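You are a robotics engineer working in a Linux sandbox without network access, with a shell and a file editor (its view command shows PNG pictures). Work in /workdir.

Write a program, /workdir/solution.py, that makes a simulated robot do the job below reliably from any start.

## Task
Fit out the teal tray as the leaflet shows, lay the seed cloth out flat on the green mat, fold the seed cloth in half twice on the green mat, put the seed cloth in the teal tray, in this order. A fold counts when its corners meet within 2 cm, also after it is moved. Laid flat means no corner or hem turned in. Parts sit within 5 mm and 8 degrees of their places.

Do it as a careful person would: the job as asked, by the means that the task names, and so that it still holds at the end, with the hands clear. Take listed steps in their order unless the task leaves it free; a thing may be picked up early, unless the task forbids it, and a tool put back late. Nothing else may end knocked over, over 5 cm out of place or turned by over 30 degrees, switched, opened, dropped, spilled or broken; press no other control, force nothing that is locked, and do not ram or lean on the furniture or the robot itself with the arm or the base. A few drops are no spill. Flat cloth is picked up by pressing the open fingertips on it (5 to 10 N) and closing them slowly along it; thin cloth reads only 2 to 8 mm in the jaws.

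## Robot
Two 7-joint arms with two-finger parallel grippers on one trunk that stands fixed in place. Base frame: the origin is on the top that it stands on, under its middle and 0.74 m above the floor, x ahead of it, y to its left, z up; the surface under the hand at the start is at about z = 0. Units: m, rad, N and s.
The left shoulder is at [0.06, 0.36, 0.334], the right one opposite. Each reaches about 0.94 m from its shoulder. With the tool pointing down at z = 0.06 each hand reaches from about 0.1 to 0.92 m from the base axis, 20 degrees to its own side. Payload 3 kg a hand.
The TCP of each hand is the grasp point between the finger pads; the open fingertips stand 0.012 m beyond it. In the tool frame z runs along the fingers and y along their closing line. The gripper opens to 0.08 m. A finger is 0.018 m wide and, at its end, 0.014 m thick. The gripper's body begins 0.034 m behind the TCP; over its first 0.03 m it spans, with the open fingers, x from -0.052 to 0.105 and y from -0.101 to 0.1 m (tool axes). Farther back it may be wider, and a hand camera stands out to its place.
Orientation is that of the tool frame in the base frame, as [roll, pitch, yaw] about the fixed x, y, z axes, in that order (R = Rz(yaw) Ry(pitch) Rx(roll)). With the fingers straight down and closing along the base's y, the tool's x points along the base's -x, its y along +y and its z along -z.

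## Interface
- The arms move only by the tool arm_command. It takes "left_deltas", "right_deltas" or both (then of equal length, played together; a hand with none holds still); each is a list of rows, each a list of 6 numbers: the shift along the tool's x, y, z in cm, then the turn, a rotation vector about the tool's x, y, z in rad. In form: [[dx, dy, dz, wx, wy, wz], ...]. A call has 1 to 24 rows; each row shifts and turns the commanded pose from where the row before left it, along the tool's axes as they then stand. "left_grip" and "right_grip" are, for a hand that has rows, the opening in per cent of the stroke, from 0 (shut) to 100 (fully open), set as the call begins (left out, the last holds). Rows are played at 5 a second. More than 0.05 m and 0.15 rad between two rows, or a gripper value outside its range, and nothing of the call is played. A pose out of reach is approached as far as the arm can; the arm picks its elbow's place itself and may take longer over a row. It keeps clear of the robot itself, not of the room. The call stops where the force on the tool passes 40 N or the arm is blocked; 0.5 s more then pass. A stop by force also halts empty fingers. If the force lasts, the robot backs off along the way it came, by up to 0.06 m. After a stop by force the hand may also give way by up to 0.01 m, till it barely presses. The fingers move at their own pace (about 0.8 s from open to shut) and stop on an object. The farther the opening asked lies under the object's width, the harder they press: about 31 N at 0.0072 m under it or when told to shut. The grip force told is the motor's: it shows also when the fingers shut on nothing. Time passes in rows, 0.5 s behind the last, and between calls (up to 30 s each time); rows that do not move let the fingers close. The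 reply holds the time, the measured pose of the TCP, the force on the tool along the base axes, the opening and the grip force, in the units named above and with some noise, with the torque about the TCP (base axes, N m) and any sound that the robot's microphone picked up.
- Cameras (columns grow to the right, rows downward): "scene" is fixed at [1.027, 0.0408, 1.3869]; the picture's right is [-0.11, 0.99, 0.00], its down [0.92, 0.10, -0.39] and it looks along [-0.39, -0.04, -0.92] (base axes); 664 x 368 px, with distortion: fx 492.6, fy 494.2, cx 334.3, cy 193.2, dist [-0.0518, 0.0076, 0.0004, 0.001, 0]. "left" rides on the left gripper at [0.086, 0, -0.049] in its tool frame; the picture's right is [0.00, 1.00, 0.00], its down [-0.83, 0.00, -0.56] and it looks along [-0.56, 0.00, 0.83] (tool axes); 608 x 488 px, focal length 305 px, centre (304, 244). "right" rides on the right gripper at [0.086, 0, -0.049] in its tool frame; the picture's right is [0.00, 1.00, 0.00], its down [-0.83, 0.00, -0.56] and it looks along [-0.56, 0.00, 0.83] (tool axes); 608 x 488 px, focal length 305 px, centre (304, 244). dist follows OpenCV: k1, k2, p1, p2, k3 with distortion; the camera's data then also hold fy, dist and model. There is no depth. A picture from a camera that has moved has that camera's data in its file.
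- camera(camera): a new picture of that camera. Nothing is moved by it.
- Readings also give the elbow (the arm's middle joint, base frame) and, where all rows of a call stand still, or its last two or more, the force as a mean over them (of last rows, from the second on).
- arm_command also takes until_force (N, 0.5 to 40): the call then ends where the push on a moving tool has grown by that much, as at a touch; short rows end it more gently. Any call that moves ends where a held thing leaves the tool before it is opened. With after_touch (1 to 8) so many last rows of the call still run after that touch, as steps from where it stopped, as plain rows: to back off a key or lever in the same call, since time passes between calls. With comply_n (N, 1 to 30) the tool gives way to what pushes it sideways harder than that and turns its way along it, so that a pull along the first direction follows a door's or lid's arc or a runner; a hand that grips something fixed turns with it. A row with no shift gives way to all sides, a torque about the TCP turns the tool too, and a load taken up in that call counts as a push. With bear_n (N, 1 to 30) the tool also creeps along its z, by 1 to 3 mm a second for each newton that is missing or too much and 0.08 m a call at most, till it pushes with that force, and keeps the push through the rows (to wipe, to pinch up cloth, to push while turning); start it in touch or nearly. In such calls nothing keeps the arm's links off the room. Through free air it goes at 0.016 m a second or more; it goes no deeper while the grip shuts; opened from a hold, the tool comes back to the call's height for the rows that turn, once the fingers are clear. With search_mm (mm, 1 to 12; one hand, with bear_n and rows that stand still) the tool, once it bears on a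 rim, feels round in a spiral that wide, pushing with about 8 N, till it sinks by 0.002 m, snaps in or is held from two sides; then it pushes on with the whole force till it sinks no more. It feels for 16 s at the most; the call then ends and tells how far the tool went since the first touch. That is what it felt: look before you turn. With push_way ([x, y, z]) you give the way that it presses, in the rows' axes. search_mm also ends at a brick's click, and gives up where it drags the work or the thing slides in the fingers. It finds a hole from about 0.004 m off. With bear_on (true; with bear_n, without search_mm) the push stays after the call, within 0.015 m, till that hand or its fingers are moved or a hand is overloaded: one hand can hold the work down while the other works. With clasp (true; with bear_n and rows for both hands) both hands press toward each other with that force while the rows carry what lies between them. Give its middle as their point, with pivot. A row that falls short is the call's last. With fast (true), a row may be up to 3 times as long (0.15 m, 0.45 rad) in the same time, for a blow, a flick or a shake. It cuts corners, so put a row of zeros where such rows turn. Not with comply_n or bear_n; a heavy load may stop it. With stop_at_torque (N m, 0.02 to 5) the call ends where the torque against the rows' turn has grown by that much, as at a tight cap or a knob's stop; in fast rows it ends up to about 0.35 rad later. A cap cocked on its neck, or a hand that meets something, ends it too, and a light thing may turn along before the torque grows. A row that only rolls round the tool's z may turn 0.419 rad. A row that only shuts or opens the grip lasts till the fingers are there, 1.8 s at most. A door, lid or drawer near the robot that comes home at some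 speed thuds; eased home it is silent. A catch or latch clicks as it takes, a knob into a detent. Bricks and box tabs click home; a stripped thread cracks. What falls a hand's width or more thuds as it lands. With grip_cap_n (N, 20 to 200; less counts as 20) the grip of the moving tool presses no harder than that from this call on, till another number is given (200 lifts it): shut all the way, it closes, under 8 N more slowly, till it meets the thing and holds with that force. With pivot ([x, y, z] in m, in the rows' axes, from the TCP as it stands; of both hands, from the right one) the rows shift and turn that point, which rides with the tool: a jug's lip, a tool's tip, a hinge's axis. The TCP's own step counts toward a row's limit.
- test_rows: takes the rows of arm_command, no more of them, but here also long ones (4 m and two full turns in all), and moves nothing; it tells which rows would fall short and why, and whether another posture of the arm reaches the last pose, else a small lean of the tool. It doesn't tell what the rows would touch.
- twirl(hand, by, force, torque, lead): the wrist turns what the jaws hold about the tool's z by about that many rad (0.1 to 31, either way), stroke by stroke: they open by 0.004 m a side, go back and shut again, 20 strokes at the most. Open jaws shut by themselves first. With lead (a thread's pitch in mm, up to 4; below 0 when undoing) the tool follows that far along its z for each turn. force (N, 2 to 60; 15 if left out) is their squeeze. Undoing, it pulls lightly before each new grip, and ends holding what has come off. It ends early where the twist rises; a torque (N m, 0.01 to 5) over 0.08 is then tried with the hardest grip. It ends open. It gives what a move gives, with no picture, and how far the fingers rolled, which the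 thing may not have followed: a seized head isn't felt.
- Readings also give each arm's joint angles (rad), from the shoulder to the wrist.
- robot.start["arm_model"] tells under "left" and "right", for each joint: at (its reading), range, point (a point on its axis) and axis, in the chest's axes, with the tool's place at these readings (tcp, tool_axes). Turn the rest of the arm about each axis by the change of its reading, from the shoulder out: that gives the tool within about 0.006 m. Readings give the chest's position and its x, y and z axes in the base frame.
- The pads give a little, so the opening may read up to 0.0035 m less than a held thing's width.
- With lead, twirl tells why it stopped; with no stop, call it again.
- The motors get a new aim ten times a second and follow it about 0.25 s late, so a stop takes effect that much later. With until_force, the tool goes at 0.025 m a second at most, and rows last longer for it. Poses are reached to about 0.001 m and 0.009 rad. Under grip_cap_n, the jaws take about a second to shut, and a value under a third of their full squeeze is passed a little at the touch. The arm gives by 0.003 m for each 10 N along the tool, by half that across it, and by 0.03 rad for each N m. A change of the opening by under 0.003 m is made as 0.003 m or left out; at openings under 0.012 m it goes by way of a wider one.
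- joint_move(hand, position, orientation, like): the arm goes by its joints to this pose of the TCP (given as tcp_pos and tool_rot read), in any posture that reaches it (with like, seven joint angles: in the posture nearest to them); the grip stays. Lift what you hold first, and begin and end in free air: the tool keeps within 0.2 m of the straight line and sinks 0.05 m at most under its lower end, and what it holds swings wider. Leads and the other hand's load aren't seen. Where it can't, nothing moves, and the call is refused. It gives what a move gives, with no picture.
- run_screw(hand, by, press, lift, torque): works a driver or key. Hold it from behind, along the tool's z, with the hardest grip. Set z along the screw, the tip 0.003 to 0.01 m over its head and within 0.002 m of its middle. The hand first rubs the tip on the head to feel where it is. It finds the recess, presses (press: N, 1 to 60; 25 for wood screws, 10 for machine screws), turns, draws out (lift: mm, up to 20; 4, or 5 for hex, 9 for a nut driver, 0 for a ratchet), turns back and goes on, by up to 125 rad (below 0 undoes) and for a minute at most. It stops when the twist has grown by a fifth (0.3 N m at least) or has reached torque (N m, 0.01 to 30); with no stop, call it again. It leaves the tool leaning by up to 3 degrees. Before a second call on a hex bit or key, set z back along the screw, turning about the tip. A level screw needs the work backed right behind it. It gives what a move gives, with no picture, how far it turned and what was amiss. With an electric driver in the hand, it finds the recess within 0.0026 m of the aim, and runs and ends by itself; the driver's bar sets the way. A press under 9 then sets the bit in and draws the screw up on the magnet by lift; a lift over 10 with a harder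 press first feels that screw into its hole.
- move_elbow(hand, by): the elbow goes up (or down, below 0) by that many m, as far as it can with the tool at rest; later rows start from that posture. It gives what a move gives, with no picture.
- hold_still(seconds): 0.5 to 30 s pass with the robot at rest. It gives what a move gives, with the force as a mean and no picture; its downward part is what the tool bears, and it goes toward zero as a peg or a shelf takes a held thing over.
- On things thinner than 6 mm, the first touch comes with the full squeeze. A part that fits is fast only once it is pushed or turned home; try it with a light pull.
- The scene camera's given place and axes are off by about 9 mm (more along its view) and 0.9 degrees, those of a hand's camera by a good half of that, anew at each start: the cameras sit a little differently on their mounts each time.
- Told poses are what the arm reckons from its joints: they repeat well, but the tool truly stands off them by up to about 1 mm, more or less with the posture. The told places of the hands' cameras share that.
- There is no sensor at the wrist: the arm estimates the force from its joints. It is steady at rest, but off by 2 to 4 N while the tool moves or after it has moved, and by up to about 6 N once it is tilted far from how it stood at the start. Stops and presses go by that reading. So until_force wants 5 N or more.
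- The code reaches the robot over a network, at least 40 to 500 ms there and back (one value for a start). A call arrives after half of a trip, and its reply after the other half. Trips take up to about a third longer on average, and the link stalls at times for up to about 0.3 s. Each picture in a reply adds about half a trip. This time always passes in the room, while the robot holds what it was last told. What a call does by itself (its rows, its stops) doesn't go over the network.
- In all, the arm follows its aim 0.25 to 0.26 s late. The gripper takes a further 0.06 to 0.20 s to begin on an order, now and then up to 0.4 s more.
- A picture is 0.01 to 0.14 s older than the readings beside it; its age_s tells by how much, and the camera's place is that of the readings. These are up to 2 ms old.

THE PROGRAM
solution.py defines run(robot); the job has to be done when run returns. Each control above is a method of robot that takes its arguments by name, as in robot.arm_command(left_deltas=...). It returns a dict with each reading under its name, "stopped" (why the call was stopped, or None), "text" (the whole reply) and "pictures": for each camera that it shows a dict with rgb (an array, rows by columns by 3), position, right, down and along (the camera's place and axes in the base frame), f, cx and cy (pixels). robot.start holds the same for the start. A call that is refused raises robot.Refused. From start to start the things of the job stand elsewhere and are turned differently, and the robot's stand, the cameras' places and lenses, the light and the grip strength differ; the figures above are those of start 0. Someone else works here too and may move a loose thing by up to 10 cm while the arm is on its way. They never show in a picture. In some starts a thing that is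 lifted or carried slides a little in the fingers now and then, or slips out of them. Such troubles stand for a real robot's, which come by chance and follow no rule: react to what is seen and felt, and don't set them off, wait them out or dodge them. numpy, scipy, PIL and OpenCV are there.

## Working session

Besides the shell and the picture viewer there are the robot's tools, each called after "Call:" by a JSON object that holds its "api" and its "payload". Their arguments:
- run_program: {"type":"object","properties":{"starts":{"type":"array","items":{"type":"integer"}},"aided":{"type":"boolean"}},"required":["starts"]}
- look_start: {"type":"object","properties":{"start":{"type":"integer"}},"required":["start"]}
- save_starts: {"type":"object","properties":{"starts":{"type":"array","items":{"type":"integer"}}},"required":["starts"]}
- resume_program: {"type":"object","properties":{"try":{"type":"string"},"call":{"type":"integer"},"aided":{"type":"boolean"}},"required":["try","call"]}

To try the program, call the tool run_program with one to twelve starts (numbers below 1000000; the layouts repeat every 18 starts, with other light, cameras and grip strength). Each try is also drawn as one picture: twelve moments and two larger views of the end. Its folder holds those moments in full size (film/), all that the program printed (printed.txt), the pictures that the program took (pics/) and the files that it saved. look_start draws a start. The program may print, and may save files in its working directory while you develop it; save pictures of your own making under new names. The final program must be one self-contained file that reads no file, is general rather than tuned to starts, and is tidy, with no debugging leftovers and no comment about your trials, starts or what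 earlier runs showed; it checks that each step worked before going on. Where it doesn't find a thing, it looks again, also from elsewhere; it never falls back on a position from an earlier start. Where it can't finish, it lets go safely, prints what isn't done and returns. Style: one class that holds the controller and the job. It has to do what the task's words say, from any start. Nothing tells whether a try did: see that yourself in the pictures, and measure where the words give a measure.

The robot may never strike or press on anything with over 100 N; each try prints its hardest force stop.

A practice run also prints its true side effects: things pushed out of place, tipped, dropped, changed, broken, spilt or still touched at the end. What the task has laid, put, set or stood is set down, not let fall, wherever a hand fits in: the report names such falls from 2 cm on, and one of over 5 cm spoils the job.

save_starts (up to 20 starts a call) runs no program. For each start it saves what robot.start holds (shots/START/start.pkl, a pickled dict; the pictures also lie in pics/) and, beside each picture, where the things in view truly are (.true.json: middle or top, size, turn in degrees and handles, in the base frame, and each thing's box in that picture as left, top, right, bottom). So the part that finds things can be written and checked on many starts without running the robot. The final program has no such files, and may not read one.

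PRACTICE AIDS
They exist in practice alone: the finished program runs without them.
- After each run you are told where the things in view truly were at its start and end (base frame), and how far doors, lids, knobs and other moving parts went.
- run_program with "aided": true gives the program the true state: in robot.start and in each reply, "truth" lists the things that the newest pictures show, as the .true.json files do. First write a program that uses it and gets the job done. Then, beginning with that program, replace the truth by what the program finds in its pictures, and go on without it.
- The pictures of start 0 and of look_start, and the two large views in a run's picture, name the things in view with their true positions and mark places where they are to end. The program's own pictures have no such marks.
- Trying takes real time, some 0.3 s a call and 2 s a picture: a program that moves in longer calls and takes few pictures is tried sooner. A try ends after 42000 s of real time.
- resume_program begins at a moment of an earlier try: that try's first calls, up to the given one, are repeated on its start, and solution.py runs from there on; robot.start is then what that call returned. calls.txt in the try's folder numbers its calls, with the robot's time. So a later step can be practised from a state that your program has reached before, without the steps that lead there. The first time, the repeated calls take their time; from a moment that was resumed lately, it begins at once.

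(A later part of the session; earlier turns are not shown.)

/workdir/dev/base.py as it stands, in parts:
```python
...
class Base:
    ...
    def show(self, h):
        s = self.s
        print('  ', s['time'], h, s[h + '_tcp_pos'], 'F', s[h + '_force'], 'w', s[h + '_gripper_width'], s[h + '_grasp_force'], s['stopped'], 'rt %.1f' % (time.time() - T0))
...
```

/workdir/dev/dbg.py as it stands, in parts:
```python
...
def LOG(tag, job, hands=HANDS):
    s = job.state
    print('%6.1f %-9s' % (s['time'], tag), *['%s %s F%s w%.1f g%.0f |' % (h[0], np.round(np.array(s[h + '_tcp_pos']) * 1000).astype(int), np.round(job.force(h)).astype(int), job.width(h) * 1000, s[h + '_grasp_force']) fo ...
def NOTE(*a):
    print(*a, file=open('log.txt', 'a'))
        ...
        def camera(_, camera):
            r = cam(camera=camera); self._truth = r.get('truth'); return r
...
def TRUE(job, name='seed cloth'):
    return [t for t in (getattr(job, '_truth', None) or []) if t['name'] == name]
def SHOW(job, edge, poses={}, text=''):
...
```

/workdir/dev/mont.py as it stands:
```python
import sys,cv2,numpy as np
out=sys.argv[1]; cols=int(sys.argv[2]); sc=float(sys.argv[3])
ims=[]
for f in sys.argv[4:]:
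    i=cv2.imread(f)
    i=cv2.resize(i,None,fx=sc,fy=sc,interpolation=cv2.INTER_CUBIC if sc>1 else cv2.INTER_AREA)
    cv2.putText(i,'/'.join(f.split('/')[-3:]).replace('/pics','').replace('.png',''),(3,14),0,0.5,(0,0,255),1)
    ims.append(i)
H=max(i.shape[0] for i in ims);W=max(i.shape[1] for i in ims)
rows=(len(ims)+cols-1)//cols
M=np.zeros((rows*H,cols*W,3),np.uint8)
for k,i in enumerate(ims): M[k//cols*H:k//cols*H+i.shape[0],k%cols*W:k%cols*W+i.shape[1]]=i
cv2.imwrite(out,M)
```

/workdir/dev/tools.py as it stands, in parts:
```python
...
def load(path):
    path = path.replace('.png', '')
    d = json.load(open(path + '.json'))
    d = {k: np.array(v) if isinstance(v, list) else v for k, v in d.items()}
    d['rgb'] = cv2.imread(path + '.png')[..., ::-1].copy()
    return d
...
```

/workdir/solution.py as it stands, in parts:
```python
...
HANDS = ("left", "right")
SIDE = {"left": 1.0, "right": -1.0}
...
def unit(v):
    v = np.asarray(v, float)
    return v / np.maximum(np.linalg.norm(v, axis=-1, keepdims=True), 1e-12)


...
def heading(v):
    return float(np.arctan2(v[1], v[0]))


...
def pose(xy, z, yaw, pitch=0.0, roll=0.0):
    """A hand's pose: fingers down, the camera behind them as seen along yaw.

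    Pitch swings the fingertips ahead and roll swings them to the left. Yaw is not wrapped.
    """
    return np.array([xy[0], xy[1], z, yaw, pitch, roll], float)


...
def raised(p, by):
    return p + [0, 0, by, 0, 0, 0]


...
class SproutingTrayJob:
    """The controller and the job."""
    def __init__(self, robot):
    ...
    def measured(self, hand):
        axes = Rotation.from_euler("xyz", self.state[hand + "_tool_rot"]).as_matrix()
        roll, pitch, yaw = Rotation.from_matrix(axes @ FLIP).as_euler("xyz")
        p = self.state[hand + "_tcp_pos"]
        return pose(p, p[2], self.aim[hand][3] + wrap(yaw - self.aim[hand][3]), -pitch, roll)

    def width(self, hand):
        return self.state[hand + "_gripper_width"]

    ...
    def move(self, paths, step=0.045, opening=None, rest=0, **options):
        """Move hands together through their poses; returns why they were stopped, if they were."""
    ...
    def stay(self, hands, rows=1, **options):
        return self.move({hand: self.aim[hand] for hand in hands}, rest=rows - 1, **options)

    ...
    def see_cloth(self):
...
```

View /workdir/v/a.png

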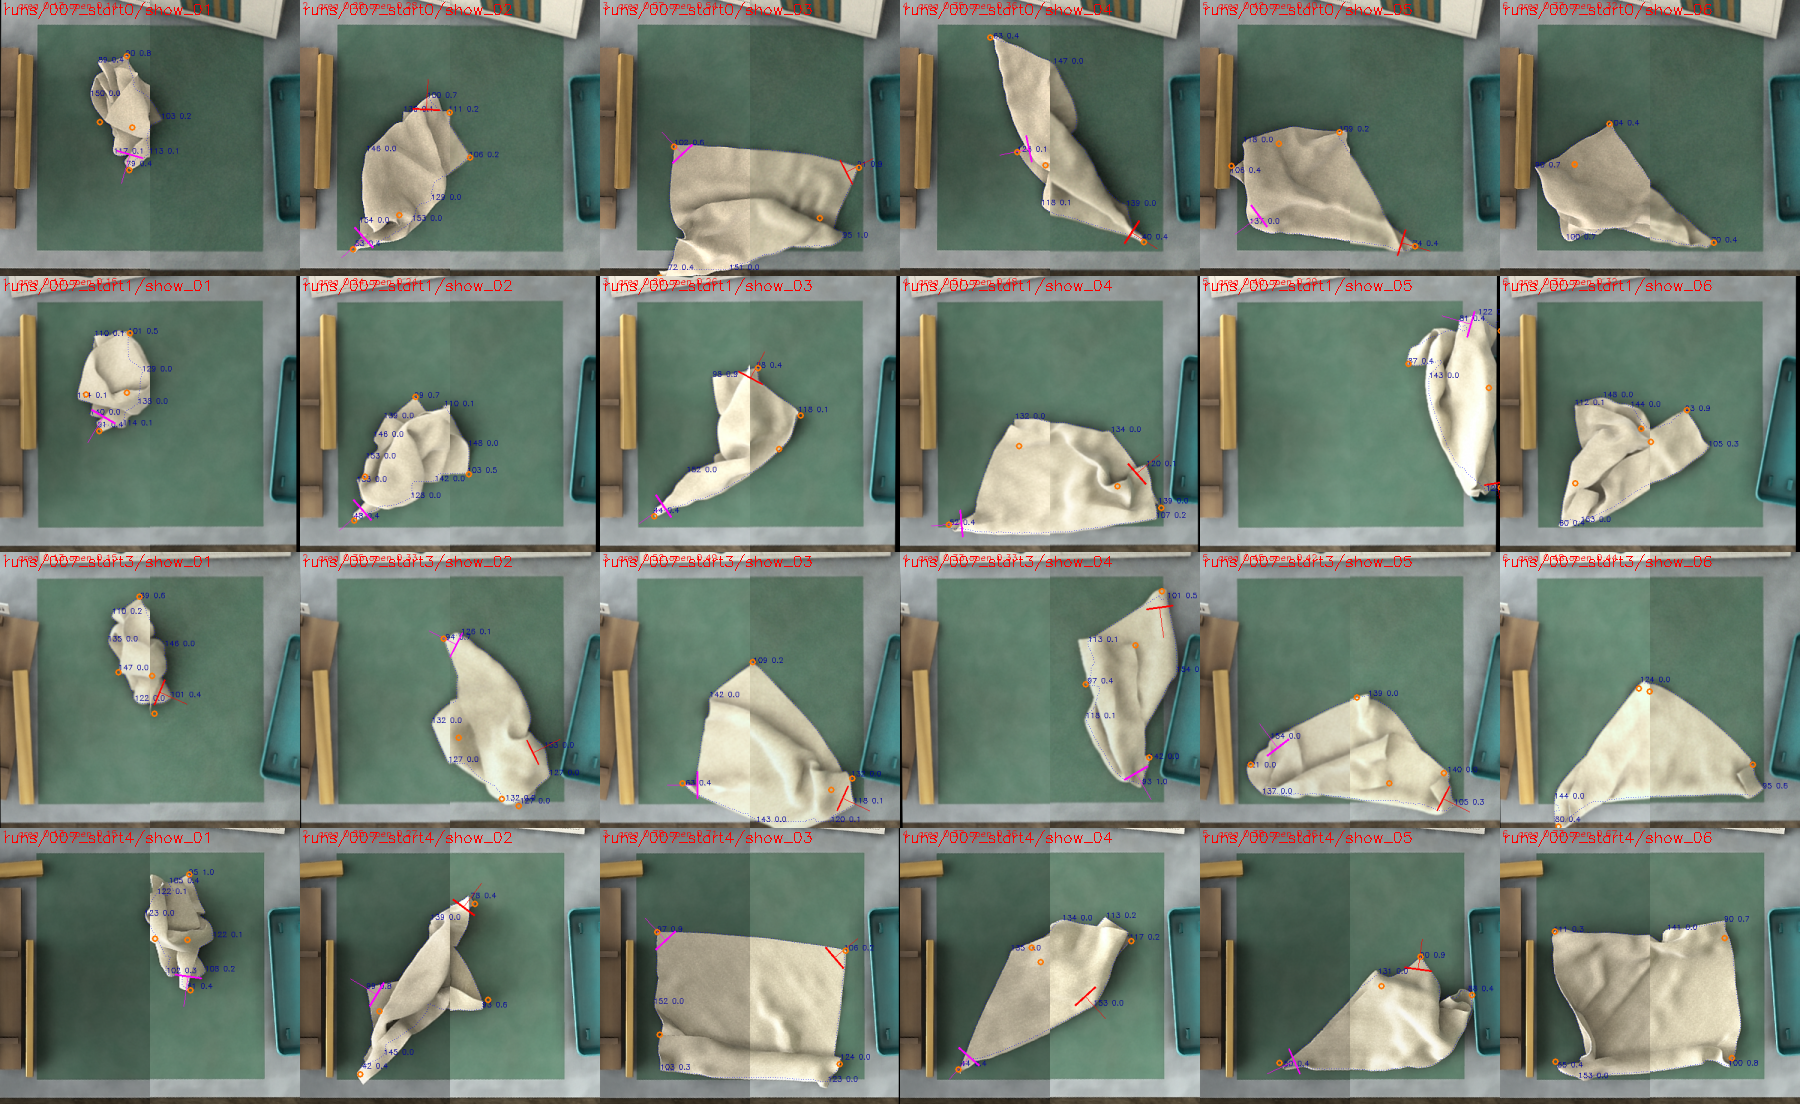

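View /workdir/v/b.png

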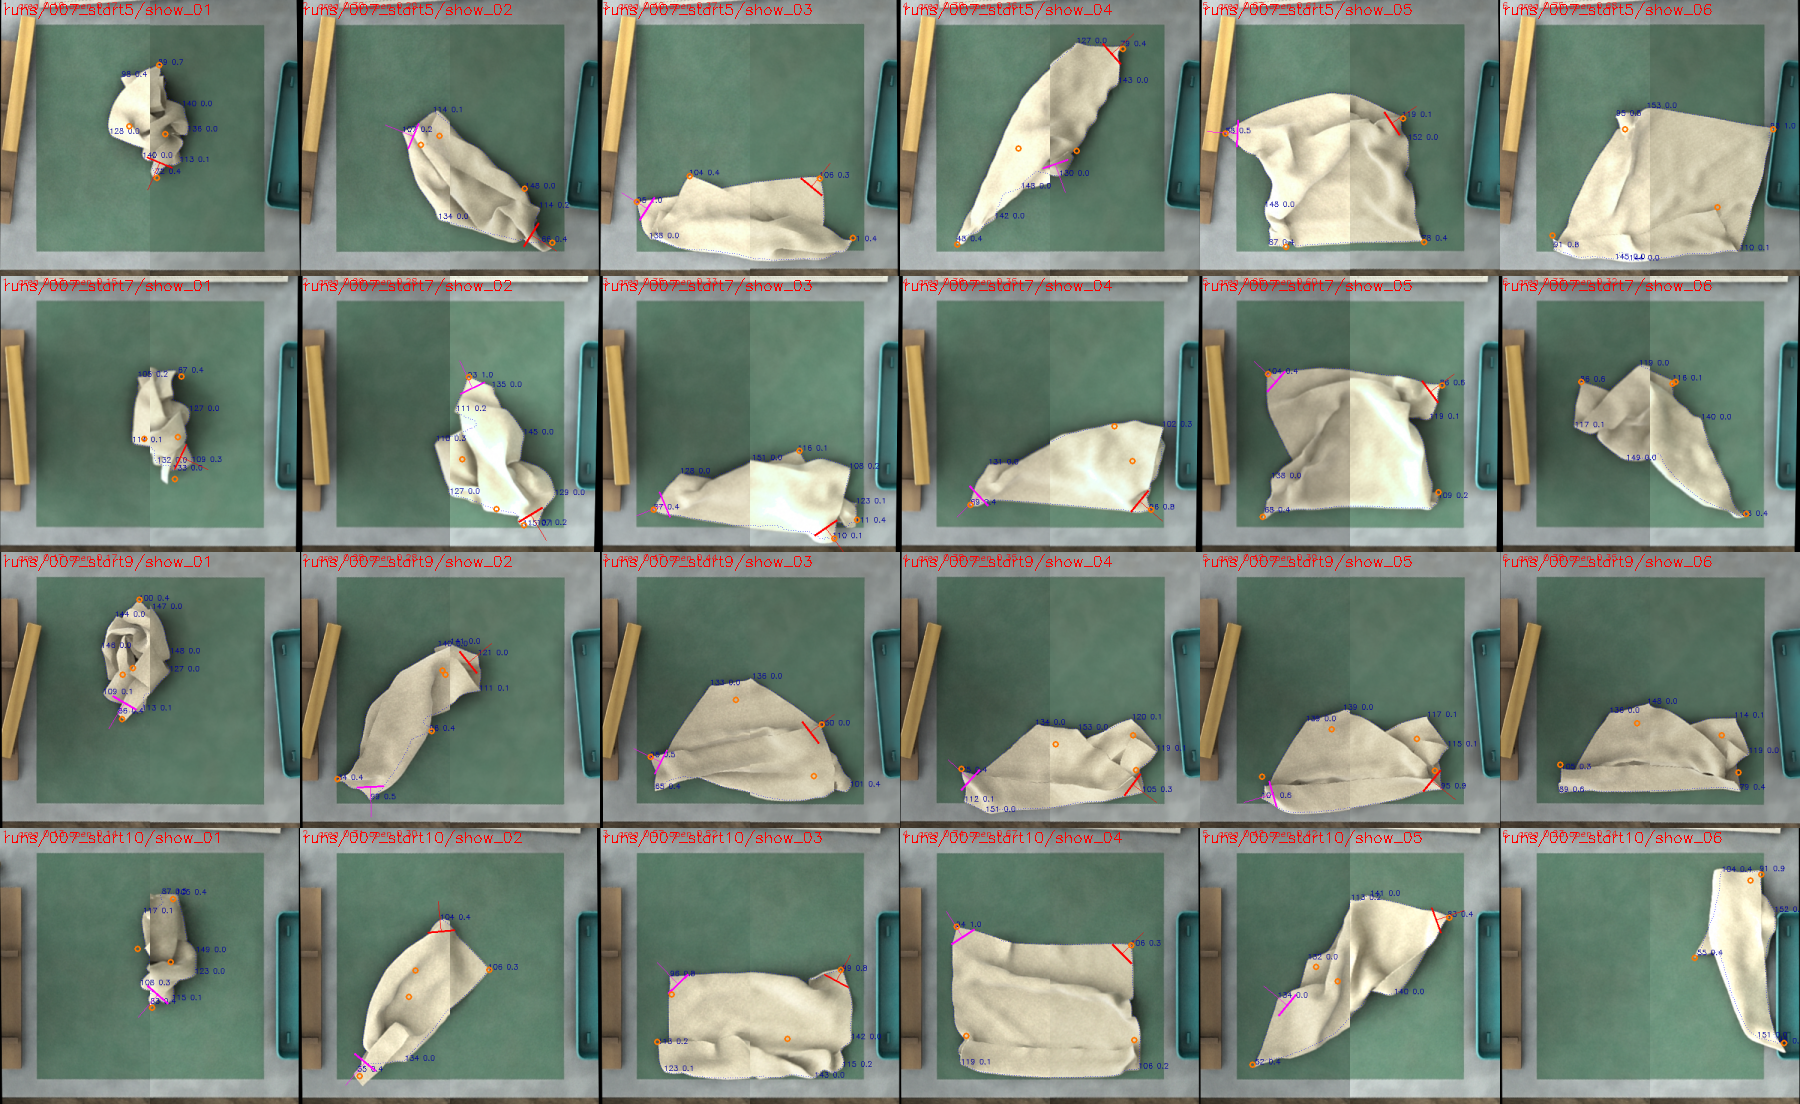

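```bash
cd /workdir && for s in 0 3 5 7 9 10; do echo == $s; grep -E "show|pinch|lifted|stretched" runs/007_start$s/log.txt | cut -c1-150; done; sed -n 30,44p runs/007_start0/calls.txt | cut -c1-400
```

```text
== 0
show 1  area 0.13 open 0.14
  21.5 pinch     l [510 364 300] F[0 0 0] w79.9 g0 | r [537 -29  14] F[ 0 -1  7] w3.4 g31 |  rt38
  22.3 lifted    l [510 364 300] F[ 0  0 -1] w79.9 g0 | r [536 -29  53] F[ 0  0 -1] w3.4 g31 |  rt42
show 2  area 0.28 open 0.28
  43.1 pinch     l [461 -37  15] F[0 0 6] w3.8 g31 | r [ 674 -138   12] F[-3  1  8] w2.9 g31 |  rt135
  44.0 lifted    l [461 -36  52] F[-1  1 -1] w3.6 g31 | r [ 674 -139   49] F[ 0  0 -1] w2.9 g31 |  rt142
  49.4 stretched l [383 150 359] F[-1  0  0] w3.5 g31 | r [ 377 -139  356] F[-2  2 -1] w2.9 g30 | stopped in row 4 (right hand): the force on the tool
show 3  area 0.57 open 0.54
  66.9 pinch     l [565 164  14] F[ 0 -2  7] w2.5 g31 | r [ 536 -107   14] F[0 1 7] w0.0 g19 |  rt258
  67.7 lifted    l [564 165  52] F[1 0 0] w2.5 g31 | r [ 535 -108   50] F[-1  0  0] w0.0 g18 |  rt263
show 4  area 0.35 open 0.36
  90.3 pinch     l [666 142  13] F[ 0 -2  7] w2.2 g31 | r [527 -32  15] F[ 1 -1  7] w2.7 g6 |  rt381
  91.8 lifted    l [665 142  50] F[0 0 0] w2.2 g31 | r [527 -31  53] F[0 1 0] w2.5 g4 |  rt395
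  97.5 stretched l [380 132 359] F[ 0 -6 -2] w2.0 g31 | r [ 379 -123  358] F[0 6 1] w2.2 g31 | stopped in row 3 (left hand): the force on the tool cha
show 5  area 0.42 open 0.40
 114.6 pinch     l [684  93  12] F[-2  1  7] w2.4 g31 | r [ 637 -149   16] F[0 1 6] w3.8 g31 |  rt545
 115.5 lifted    l [683  94  49] F[-1 -1 -1] w2.4 g31 | r [ 636 -150   52] F[ 0 -1  0] w3.4 g31 |  rt553
 120.3 stretched l [378 139 357] F[ 0 -2  0] w2.4 g30 | r [ 379 -130  358] F[0 2 1] w3.4 g31 | stopped in row 3 (left hand): the force on the tool cha
show 6  area 0.33 open 0.32
== 3
show 1  area 0.13 open 0.15
  20.2 pinch     l [515  21  18] F[0 1 6] w5.5 g20 | r [ 512 -352  300] F[ 0 -1  0] w80.1 g0 |  rt45
  21.1 lifted    l [514  21  54] F[ 0  2 -1] w4.7 g17 | r [ 512 -352  300] F[ 0 -1  0] w80.1 g0 |  rt51
show 2  area 0.35 open 0.33
  40.8 pinch     l [616 144  16] F[-2  2  8] w11.2 g29 | r [436  17  14] F[1 1 6] w3.1 g28 |  rt143
  41.6 lifted    l [614 144  51] F[ 0  0 -1] w5.5 g12 | r [436  15  51] F[0 2 0] w3.1 g28 |  rt150
  46.5 stretched l [380 134 358] F[ 0 -2 -1] w4.7 g28 | r [ 382 -120  358] F[ 0  4 -1] w3.1 g28 | stopped in row 3 (left hand): the force on the tool 
show 3  area 0.52 open 0.49
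  67.2 pinch     l [693 163  17] F[ 1 -1  6] w8.3 g7 | r [670 -82  14] F[-1  0  7] w7.8 g25 |  rt289
  68.5 lifted    l [691 164  54] F[1 1 1] w2.3 g24 | r [670 -83  51] F[ 0  1 -1] w7.3 g24 |  rt297
  74.1 stretched l [379 157 356] F[ 0  2 -2] w2.3 g25 | r [ 379 -145  356] F[ 0 -2 -1] w0.0 g0 | stopped in row 4 (left hand): the force on the tool c
show 4  area 0.33 open 0.33
  93.3 pinch     l [374 188  14] F[2 1 2] w2.9 g28 | r [649 152  14] F[-2 -2  0] w3.9 g28 | stopped in row 1 (left hand): the force on the tool passed
  94.0 lifted    l [375 188  14] F[0 2 5] w2.9 g28 | r [649 152  14] F[-2 -2  1] w3.9 g28 | stopped in row 1 (left hand): the force on the tool passed
  99.5 stretched l [380 170 360] F[ 0 -3 -1] w2.9 g28 | r [ 381 -156  360] F[ 0  2 -1] w3.4 g28 | stopped in row 4 (left hand): the force on the tool 
show 5  area 0.45 open 0.42
 119.8 pinch     l [694 164  14] F[1 2 6] w5.5 g3 | r [ 608 -115   17] F[0 1 7] w7.5 g25 |  rt566
 120.8 lifted    l [693 164  50] F[-2  0 -1] w5.2 g3 | r [ 608 -116   53] F[-1  1  0] w2.3 g11 |  rt573
 126.7 stretched l [381 176 358] F[-2 -2  0] w4.2 g28 | r [ 380 -163  357] F[ 0  2 -1] w2.3 g10 | stopped in row 4 (left hand): the force on the tool 
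show 6  area 0.48 open 0.44
== 5
show 1  area 0.16 open 0.17
  25.2 pinch     l [551 -80  14] F[-1  1  6] w3.6 g18 | r [ 510 -454  300] F[0 0 1] w80.0 g0 |  rt71
  25.9 lifted    l [550 -79  50] F[ 0 -1 -2] w3.6 g17 | r [ 510 -454  300] F[0 0 1] w80.0 g0 |  rt76
show 2  area 0.30 open 0.29
  50.0 pinch     l [671  40  14] F[-1  1  7] w4.0 g12 | r [ 506 -156   16] F[0 0 8] w4.4 g14 |  rt198
  50.7 lifted    l [669  41  48] F[ 1  0 -1] w4.0 g12 | r [ 506 -156   53] F[0 0 0] w4.4 g13 |  rt205
  56.1 stretched l [378  58 357] F[ 0 -3 -2] w4.0 g12 | r [ 380 -249  358] F[0 1 0] w4.4 g14 | stopped in row 4 (left hand): the force on the tool cha
show 3  area 0.40 open 0.37
  75.3 pinch     l [591   5  14] F[-1  1  7] w0.4 g2 | r [ 628 -265   14] F[0 2 6] w3.2 g18 |  rt342
  76.2 lifted    l [590   7  50] F[ 0  0 -1] w0.0 g0 | r [ 627 -266   52] F[0 0 0] w3.2 g17 |  rt349
show 4  area 0.36 open 0.36
  97.7 pinch     l [370   9  14] F[2 1 6] w2.4 g41 | r [551 -87  19] F[-1  1  8] w6.0 g26 |  rt444
  99.2 lifted    l [368   9  51] F[-1  0 -2] w2.0 g41 | r [551 -88  56] F[0 0 0] w3.6 g16 |  rt454
 104.2 stretched l [378  24 358] F[-1 -3  0] w2.0 g41 | r [ 379 -214  359] F[0 1 1] w3.6 g16 | stopped in row 3 (right hand): the force on the tool ch
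show 5  area 0.67 open 0.61
 120.6 pinch     l [485 -26  15] F[-1  0  7] w10.0 g40 | r [ 502 -284   14] F[-1 -1  6] w2.4 g41 |  rt576
 121.4 lifted    l [484 -25  51] F[ 0  2 -1] w9.2 g36 | r [ 501 -284   52] F[-1 -2  0] w2.4 g41 |  rt581
 126.3 stretched l [379  68 357] F[-1 -2 -1] w9.6 g37 | r [ 380 -254  358] F[0 3 1] w2.4 g42 | stopped in row 5 (right hand): the force on the tool ch
show 6  area 0.75 open 0.68
== 7
show 1  area 0.13 open 0.15
  20.1 pinch     l [581 -47  21] F[-4  2 10] w6.2 g21 | r [ 510 -456  300] F[1 2 0] w80.0 g0 |  rt43
  21.6 lifted    l [581 -45  56] F[-2  2  0] w3.9 g34 | r [ 510 -456  300] F[ 1  2 -1] w80.0 g0 |  rt52
show 2  area 0.29 open 0.28
  45.4 pinch     l [677  38  16] F[-1  2  7] w5.1 g34 | r [467 -57  13] F[-1  1  7] w2.3 g34 |  rt159
  47.0 lifted    l [676  39  53] F[-1  1  0] w5.1 g34 | r [467 -59  50] F[0 1 0] w2.3 g34 |  rt169
  53.4 stretched l [379  64 358] F[-2 -2  0] w5.1 g34 | r [ 380 -259  357] F[ 1  4 -1] w2.3 g34 | stopped in row 6 (left hand): the force on the tool 
show 3  area 0.35 open 0.33
  70.7 pinch     l [703  28  15] F[0 2 6] w2.7 g34 | r [ 660 -238   12] F[-3  0  5] w2.0 g34 |  rt295
  71.7 lifted    l [701  29  51] F[-1  0 -1] w2.7 g34 | r [ 662 -237   51] F[1 2 0] w2.0 g34 |  rt301
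  76.6 stretched l [378  44 357] F[ 0 -3  0] w2.7 g34 | r [ 381 -235  358] F[1 4 0] w1.6 g34 | stopped in row 2 (left hand): the force on the tool cha
show 4  area 0.36 open 0.35
  94.1 pinch     l [655  55  15] F[-2  1  7] w10.5 g31 | r [ 646 -215   12] F[-2  2  6] w2.3 g34 |  rt398
  95.1 lifted    l [654  55  51] F[0 1 0] w10.1 g29 | r [ 645 -215   49] F[ 0  0 -1] w2.3 g34 |  rt404
 100.4 stretched l [379  48 358] F[-3 -2 -1] w10.1 g30 | r [ 381 -244  358] F[0 4 0] w2.3 g34 | stopped in row 3 (right hand): the force on the tool c
show 5  area 0.65 open 0.60
 120.8 pinch     l [474  38  14] F[-1  2  7] w3.1 g7 | r [ 455 -219   14] F[1 0 6] w0.0 g24 |  rt518
 121.7 lifted    l [472  38  50] F[-2  2 -1] w2.7 g7 | r [ 454 -219   50] F[0 1 0] w0.0 g24 |  rt522
show 6  area 0.33 open 0.32
== 9
show 1  area 0.17 open 0.17
  20.5 pinch     l [510 364 301] F[-1  1  1] w80.0 g0 | r [532 -39  14] F[1 2 7] w2.6 g34 |  rt48
  21.4 lifted    l [510 364 301] F[-1  1  1] w80.0 g0 | r [531 -39  51] F[ 0  0 -2] w2.6 g35 |  rt52
show 2  area 0.28 open 0.28
  45.1 pinch     l [465  34  16] F[ 0 -1  6] w4.1 g42 | r [ 671 -128   14] F[-1  1  6] w4.1 g8 |  rt154
  45.9 lifted    l [463  34  52] F[-1  0  1] w4.1 g41 | r [ 670 -129   50] F[ 0  1 -1] w3.5 g7 |  rt160
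  51.0 stretched l [379 154 357] F[ 0 -2  1] w4.1 g41 | r [ 380 -146  359] F[-1  0  1] w2.9 g5 | stopped in row 3 (left hand): the force on the tool c
show 3  area 0.47 open 0.44
  71.6 pinch     l [580 104  17] F[-1 -1  8] w3.2 g40 | r [ 630 -143   14] F[0 0 7] w4.3 g10 |  rt318
  72.4 lifted    l [579 105  54] F[-1  0  1] w3.2 g41 | r [ 629 -143   50] F[ 2  0 -1] w4.3 g10 |  rt324
  77.4 stretched l [380 136 357] F[-2 -3  0] w3.2 g42 | r [ 382 -126  358] F[ 1  4 -1] w4.3 g10 | stopped in row 2 (right hand): the force on the tool
show 4  area 0.38 open 0.35
  98.2 pinch     l [668 140  15] F[0 1 7] w3.2 g8 | r [ 659 -130   13] F[1 2 6] w4.1 g41 |  rt461
  99.0 lifted    l [667 141  52] F[0 0 1] w2.9 g8 | r [ 659 -131   48] F[ 1  1 -2] w4.1 g41 |  rt469
 104.3 stretched l [378 146 358] F[ 0 -4  1] w2.9 g7 | r [ 382 -138  357] F[-1  3 -1] w4.1 g41 | stopped in row 2 (left hand): the force on the tool c
show 5  area 0.42 open 0.39
 121.0 pinch     l [661 138  14] F[ 0 -4  8] w2.6 g41 | r [ 684 -125   14] F[-1  1  6] w4.6 g41 |  rt601
 121.8 lifted    l [659 138  48] F[ 0 -4  0] w2.6 g41 | r [ 682 -126   49] F[1 3 1] w4.3 g42 |  rt607
 126.4 stretched l [380 137 358] F[-1 -4  0] w2.6 g41 | r [ 381 -130  357] F[2 5 0] w4.3 g41 | stopped in row 2 (right hand): the force on the tool ch
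show 6  area 0.38 open 0.35
== 10
show 1  area 0.13 open 0.14
  27.0 pinch     l [510 415 300] F[-1 -3  2] w80.1 g0 | r [558  69  16] F[ 0 -2  7] w6.6 g6 |  rt73
  28.6 lifted    l [510 415 300] F[-1 -3  2] w80.1 g0 | r [557  68  52] F[ 0 -1 -1] w3.1 g27 |  rt80
show 2  area 0.31 open 0.30
  50.6 pinch     l [452  40  15] F[ 0 -1  8] w2.9 g28 | r [669 -89  13] F[-4 -3  7] w4.0 g28 |  rt178
  51.7 lifted    l [451  41  52] F[ 0 -2  0] w2.9 g27 | r [668 -88  50] F[-1 -2 -1] w4.0 g28 |  rt186
  57.1 stretched l [382 196 358] F[ 0 -4  0] w2.6 g28 | r [379 -85 357] F[ 2  1 -2] w3.7 g28 | stopped in row 3 (left hand): the force on the tool cha
show 3  area 0.57 open 0.52
  79.1 pinch     l [535 199  14] F[ 0 -2  6] w2.6 g28 | r [541 -64  15] F[1 1 7] w5.9 g5 |  rt326
  80.6 lifted    l [535 199  51] F[-1 -1  0] w2.4 g28 | r [540 -65  50] F[ 2 -1 -1] w2.2 g28 |  rt334
  84.8 stretched l [382 193 358] F[ 0 -5  1] w2.4 g28 | r [379 -83 358] F[0 2 1] w2.2 g28 | stopped in row 2 (right hand): the force on the tool chang
show 4  area 0.74 open 0.67
 103.7 pinch     l [490 175  14] F[-1  0  7] w0.0 g22 | r [462 -90  14] F[ 0 -1  5] w2.4 g28 |  rt425
 104.6 lifted    l [490 177  52] F[1 1 1] w0.0 g22 | r [461 -92  51] F[ 0  1 -2] w2.4 g28 |  rt431
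show 5  area 0.42 open 0.42
 131.7 pinch     l [434 198  14] F[-1  1  9] w2.4 g28 | r [575 -51  16] F[-1 -2  7] w1.5 g1 |  rt554
 132.7 lifted    l [433 199  52] F[-1 -2 -1] w2.4 g29 | r [573 -52  51] F[ 1 -2 -1] w1.1 g0 |  rt559
 140.0 stretched l [380 268 359] F[ 0 -2  0] w2.4 g28 | r [ 379 -160  357] F[ 1  1 -2] w1.1 g0 |  rt599
show 6  area 0.23 open 0.24
30 44.0 s arm_command
31 47.4 s arm_command
32 49.4 s arm_command
33 53.4 s arm_command
34 55.1 s arm_command
35 56.2 s arm_command
36 58.9 s arm_command
37 58.9 s camera
38 59.1 s camera
39 63.0 s arm_command
40 63.8 s arm_command
41 65.0 s arm_command
42 66.9 s arm_command
43 67.7 s arm_command
44 70.4 s arm_command
```

View /workdir/runs/007_start10/film.png

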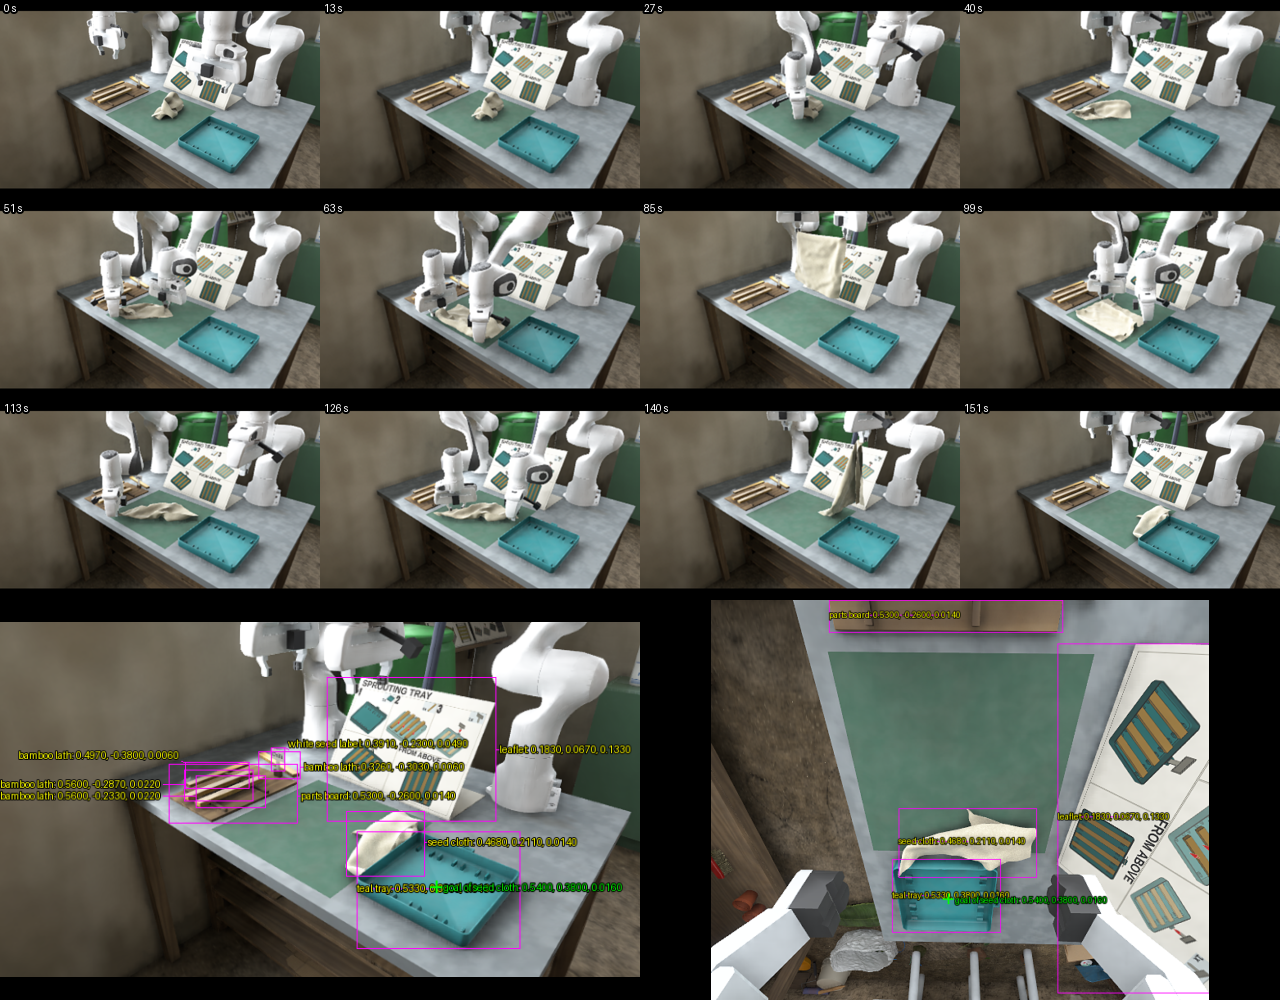

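```bash
cd /workdir && grep -n camera runs/007_start4/calls.txt | head -14 && cat > dev/build.sh <<'E'
#!/bin/bash
# build.sh runner [show.pkl]
cd /workdir; cat src/*.py dev/dbg.py > solution.py
if [ -n "$2" ]; then python3 - "$2" >> solution.py <<'P'
import sys,pickle,base64
d=pickle.load(open(sys.argv[1],'rb')); d.pop('edge',None)
print('_STATE = %r'%base64.b64encode(pickle.dumps(d)))
P
fi
cat dev/$1.py >> solution.py; python3 -m py_compile solution.py; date
E
cat >> dev/dbg.py <<'E'
def RESUME(robot):
    import base64
    d = pickle.loads(base64.b64decode(_STATE))
    job = SproutingTrayJob.__new__(SproutingTrayJob)
    st = robot.hold_still(seconds=0.5)
    job.__init__(SimpleNamespace(start=st)); job.robot = robot
    for k in ('mat', 'leaflet', 'gains', 'mounts', 'tray', 'aim'): setattr(job, k, d[k])
    job.aim = {h: job.measured(h) for h in HANDS}
    job._truth = d['truth']
    return job
_S = [0]
def SNAP(job, tag, cams=HANDS):
    _S[0] += 1
    ims = []
    for c in cams:
        r = job.robot.camera(camera=c)
        if r.get('truth'): job._truth = r['truth']
        im = np.array(r['pictures'][c]['rgb'])
        im = im[130:450, 104:504] if c != 'scene' else cv2.resize(im, (577, 320))
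        ims.append(im)
    im = np.ascontiguousarray(np.hstack(ims)[..., ::-1])
    cv2.putText(im, '%d %s' % (_S[0], tag), (3, 310), 0, 0.6, (0, 0, 255), 2)
    cv2.imwrite('snap_%02d.png' % _S[0], im)
    for t in TRUE(job): NOTE('   snap', _S[0], tag, np.round(np.array(t['own_corners']) * 1000).astype(int).tolist(), t['lies_open'], t['top_z'])
def CORNERS(job):
    return np.array(TRUE(job)[0]['own_corners'])[:, :2]
E
cat > dev/x1.py <<'E'

def run(robot):
    job = RESUME(robot)
    for rep, (sgn, depth, opening) in enumerate([(-1, 0.03, 0.032), (1, 0.026, 0.026), (-1, 0.034, 0.04)]):
        c = CORNERS(job); mid = c.mean(0)
        two = c[np.argsort(-sgn * c[:, 0])[:2]]; two = two[np.argsort(-two[:, 1])]
        poses = {}
        for h, p in zip(HANDS, two):
            inward = unit([-sgn, -SIDE[h]])
            poses[h] = pose(p + depth * inward, 0.014, heading(inward))
        job.move({h: [raised(p, 0.16), raised(p, 0.006)] for h, p in poses.items()}, opening=opening)
        job.move(poses); job.stay(poses, 3, bear_n=7); LOG('pressed', job); SNAP(job, 'pressed')
        job.stay(poses, 1, opening=0.0, bear_n=7); LOG('pinch', job); SNAP(job, 'pinched')
        job.move({h: raised(job.aim[h], 0.05) for h in poses}, opening=0.0); LOG('lifted', job); SNAP(job, 'lifted')
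        if min(job.width(h) for h in HANDS) < 0.001: break
        m = job.mat[:2]; span = np.linalg.norm((poses['left'] - poses['right'])[:2])
        P = lambda h, a, z: pose(m + [a, SIDE[h] * span / 2], z, poses[h][3])
        job.move({h: [P(h, 0.0, 0.22), P(h, -sgn * 0.17, 0.31)] for h in HANDS}, rest=3); LOG('up', job)
        job.move({h: [P(h, sgn * (-0.17 + 0.31 * np.sin(t)), 0.016 + 0.275 * np.cos(t)) for t in np.linspace(0.15, np.pi / 2, 12)] for h in HANDS}); LOG('laid', job)
        SNAP(job, 'laid')
        job.stay(HANDS, 1, opening=opening + 0.01); SNAP(job, 'open')
        job.move({h: raised(job.aim[h], 0.09) for h in HANDS})
        SHOW(job, job.see_cloth())
E
dev/build.sh x1 runs/007_start4/show_03.pkl
```

```text
2:2 1.8 s camera
3:3 2.4 s camera
5:5 6.7 s camera
6:6 7.4 s camera
8:8 10.8 s camera
9:9 11.4 s camera
11:11 15.1 s camera
12:12 15.8 s camera
24:24 44.6 s camera
25:25 45.3 s camera
37:37 72.6 s camera
38:38 73.3 s camera
49:49 98.0 s camera
50:50 98.7 s camera
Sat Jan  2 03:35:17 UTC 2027
```

Call:
{"api": "resume_program", "payload": {"try": "007_start4", "call": 38, "aided": true}}

```text
start 4: the program ran to its end; ended at 89 s after 12 calls; force stops 1, the hardest at 40 N; side effects: seed cloth is still touched; picture: runs/008_start4/film.png
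truly, at the start (base frame, m): teal tray middle [0.522, 0.372, 0.016], turned 94.0 degrees; bamboo lath middle [0.356, -0.233, 0.006], turned 4.0 degrees; bamboo lath middle [0.56, -0.287, 0.022], turned 90.0 degrees; bamboo lath middle [0.56, -0.233, 0.022], turned 90.0 degrees; bamboo lath middle [0.577, -0.146, 0.012], turned 175.0 degrees; white seed label middle [0.391, -0.23, 0.049], turned 90.0 degrees; seed cloth middle [0.447, 0.104, 0.026], its own corners [[0.55, 0.122, 0.013], [0.466, 0.117, 0.001], [0.357, 0.12, 0.001], [0.464, 0.063, 0.04]], 15% lying open; green mat top [0.51, 0.055, 0.0], turned 90.0 degrees; teal tray top [0.528, 0.372, 0.016], turned 94.0 degrees; parts board middle [0.53, -0.26, 0.014], turned 90.0 degrees
truly, at the end (base frame, m): teal tray middle [0.522, 0.372, 0.016], turned 94.0 degrees; bamboo lath middle [0.356, -0.233, 0.006], turned 4.0 degrees; bamboo lath middle [0.56, -0.287, 0.022], turned 90.0 degrees; bamboo lath middle [0.56, -0.233, 0.022], turned 90.0 degrees; bamboo lath middle [0.577, -0.146, 0.012], turned 175.0 degrees; seed cloth middle [0.595, 0.047, 0.01], its own corners [[0.455, -0.098, 0.06], [0.618, -0.099, 0.003], [0.663, 0.203, 0.001], [0.469, 0.2, 0.001]], 66% lying open; green mat top [0.51, 0.055, 0.0], turned 90.0 degrees; teal tray top [0.528, 0.372, 0.016], turned 94.0 degrees; parts board middle [0.53, -0.26, 0.014], turned 90.0 degrees; leaflet middle [0.176, 0.078, 0.133], turned 85.0 degrees
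```

```bash
cd /workdir && R=$(ls -d runs/* | tail -1) && echo $R && cat $R/log.txt | cut -c1-170; python3 dev/mont.py v/a.png 3 0.7 $R/snap_*.png; python3 dev/mont.py v/b.png 3 1 $R/show_*.png
```

```text
runs/008_start4
  80.9 pressed   l [506 193  14] F[-2  0  7] w32.4 g0 | r [475 -80  14] F[ 1 -1  6] w32.4 g0 |  rt234
   snap 1 pressed [[453, -100, 4], [624, -96, 2], [673, 204, 1], [484, 214, 1]] 0.71 0.025
  84.5 pinch     l [506 193  14] F[-2 -1  8] w0.0 g29 | r [475 -78  14] F[2 1 6] w2.2 g37 |  rt248
   snap 2 pinched [[456, -97, 13], [623, -97, 2], [665, 207, 1], [479, 212, 1]] 0.66 0.025
  87.1 lifted    l [505 193  60] F[ 0 -1  0] w0.0 g29 | r [475 -81  61] F[2 2 0] w2.2 g37 |  rt258
   snap 3 lifted [[455, -98, 60], [618, -99, 3], [663, 203, 1], [469, 200, 1]] 0.66 0.06
[ WARN:0@0.008] global loadsave.cpp:275 findDecoder imread_('runs/008_start4/show_*.png'): can't open/read file: check file path/integrity
Traceback (most recent call last):
  File "/workdir/dev/mont.py", line 6, in <module>
    i=cv2.resize(i,None,fx=sc,fy=sc,interpolation=cv2.INTER_CUBIC if sc>1 else cv2.INTER_AREA)
cv2.error: OpenCV(4.12.0) /io/opencv/modules/imgproc/src/resize.cpp:4208: error: (-215:Assertion failed) !ssize.empty() in function 'resize'
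```

View /workdir/v/a.png

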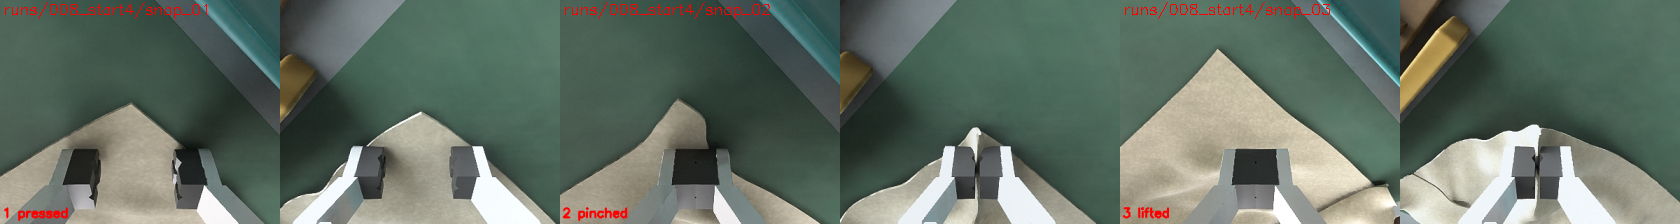

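View /workdir/v/b.png

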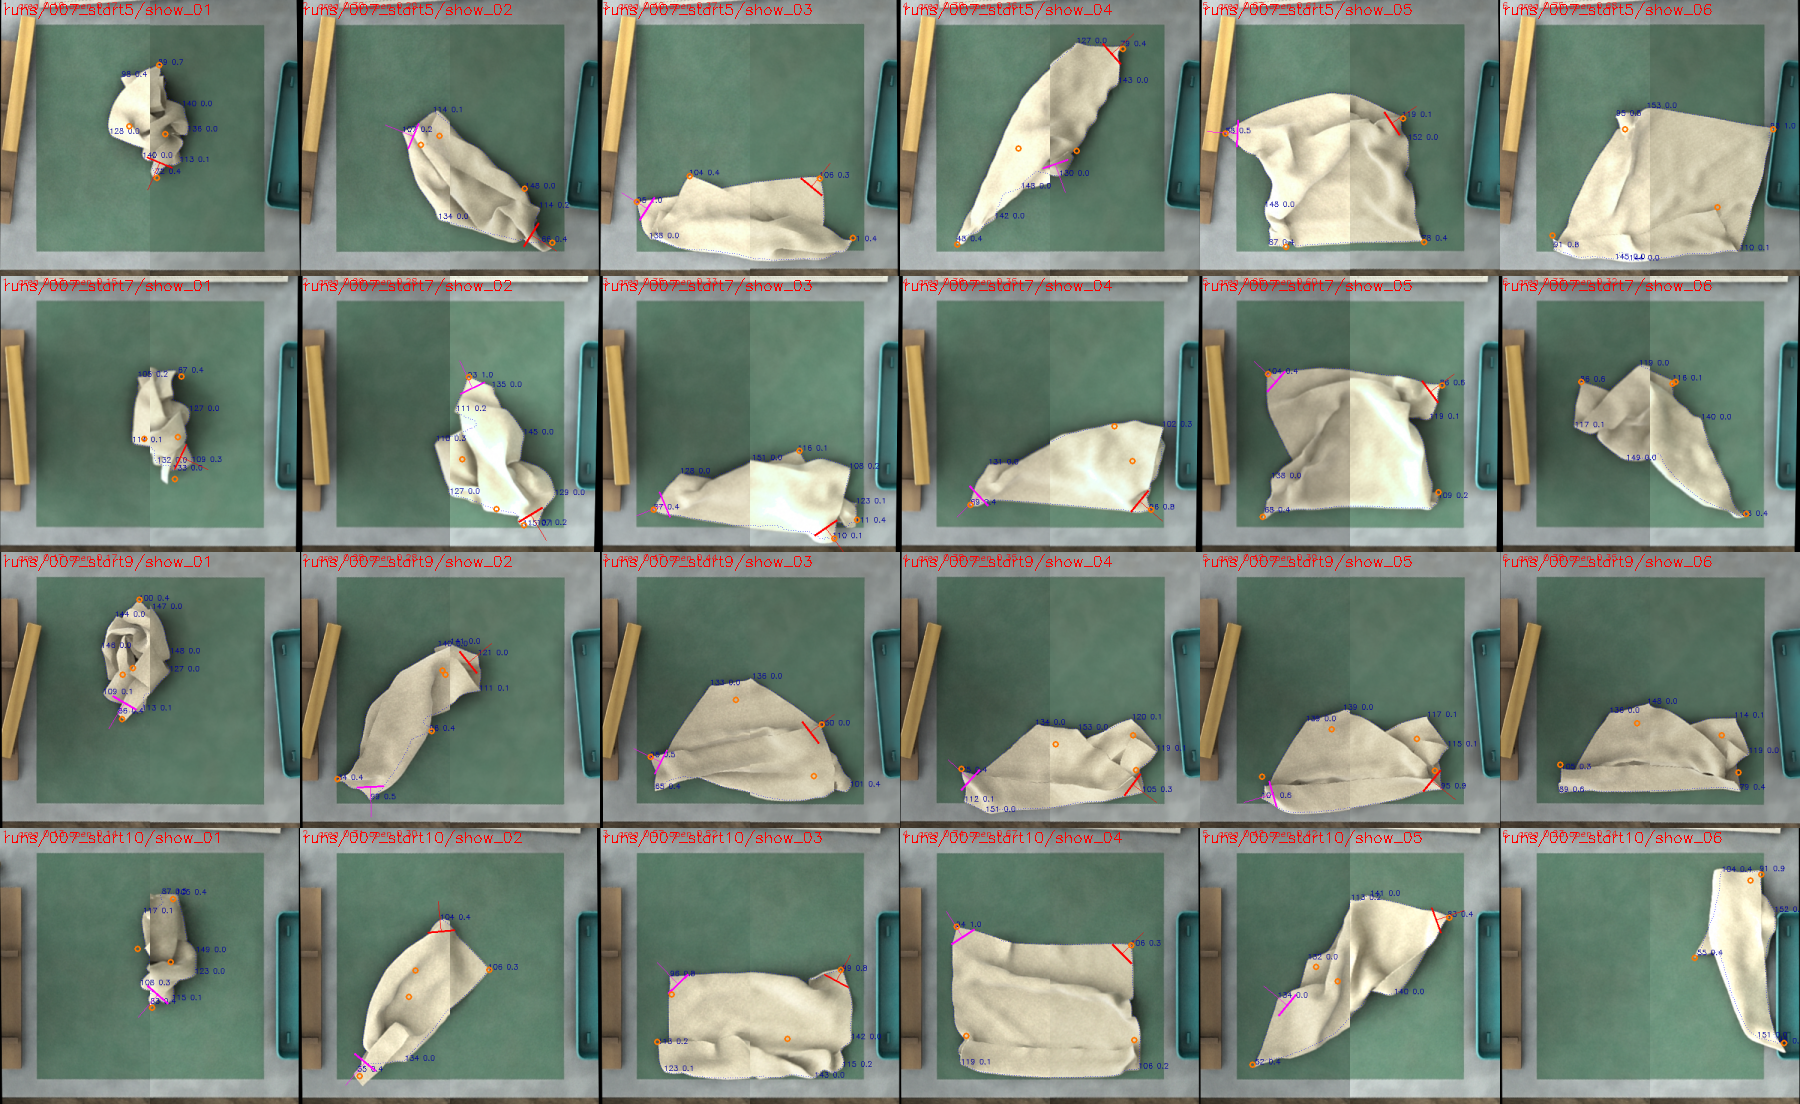

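```bash
cd /workdir && python3 - <<'E'
import pickle,glob,re,numpy as np
exec(open('src/a_head.py').read())
for s in (0,1,3,4,5,7,9,10):
    L=open(f'runs/007_start{s}/log.txt').read().split('\n')
    lif=[l for l in L if 'lifted' in l]
    for k,l in enumerate(lif):
        d=pickle.load(open(f'runs/007_start{s}/show_{k+1:02d}.pkl','rb'))
        c=np.array(d['truth'][0]['own_corners'])
        w=dict(zip(HANDS,map(float,re.findall(r' w([\d.]+) ',l))))
        for h,p in d['poses'].items():
            dd=np.linalg.norm(c[:,:2]-p[:2],axis=1); i=dd.argmin()
            if dd[i]<0.03 and c[i,2]<0.005: print(s,k+1,h,'corner',i,'d%.0f z%.0f'%(dd[i]*1000,c[i,2]*1000),'w',w[h], 'n near',(dd<0.05).sum())
E
```

```text
0 3 left corner 2 d22 z2 w 2.5 n near 1
0 3 right corner 1 d19 z1 w 0.0 n near 1
0 4 right corner 3 d20 z1 w 2.5 n near 2
0 5 left corner 2 d24 z1 w 2.4 n near 1
1 2 right corner 0 d22 z3 w 2.7 n near 1
1 3 left corner 2 d21 z1 w 3.8 n near 1
1 4 right corner 0 d21 z1 w 10.3 n near 1
3 2 right corner 2 d24 z1 w 3.1 n near 1
3 3 left corner 3 d24 z4 w 2.3 n near 2
3 3 right corner 2 d26 z1 w 7.3 n near 1
4 2 left corner 2 d19 z1 w 10.1 n near 1
4 2 right corner 1 d29 z1 w 2.2 n near 1
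4 3 left corner 3 d22 z1 w 0.0 n near 1
4 3 right corner 0 d20 z4 w 2.2 n near 1
4 5 left corner 3 d21 z1 w 2.2 n near 1
5 3 left corner 1 d20 z2 w 0.0 n near 1
5 5 right corner 2 d20 z1 w 2.4 n near 1
7 2 left corner 0 d21 z3 w 5.1 n near 1
7 2 right corner 2 d20 z1 w 2.3 n near 1
7 3 right corner 2 d21 z1 w 2.0 n near 1
7 4 left corner 3 d23 z1 w 10.1 n near 1
7 5 right corner 1 d18 z2 w 0.0 n near 1
9 3 right corner 0 d19 z3 w 4.3 n near 1
10 3 right corner 1 d20 z1 w 2.2 n near 1
10 4 left corner 3 d21 z1 w 0.0 n near 1
10 4 right corner 0 d20 z1 w 2.4 n near 1
```

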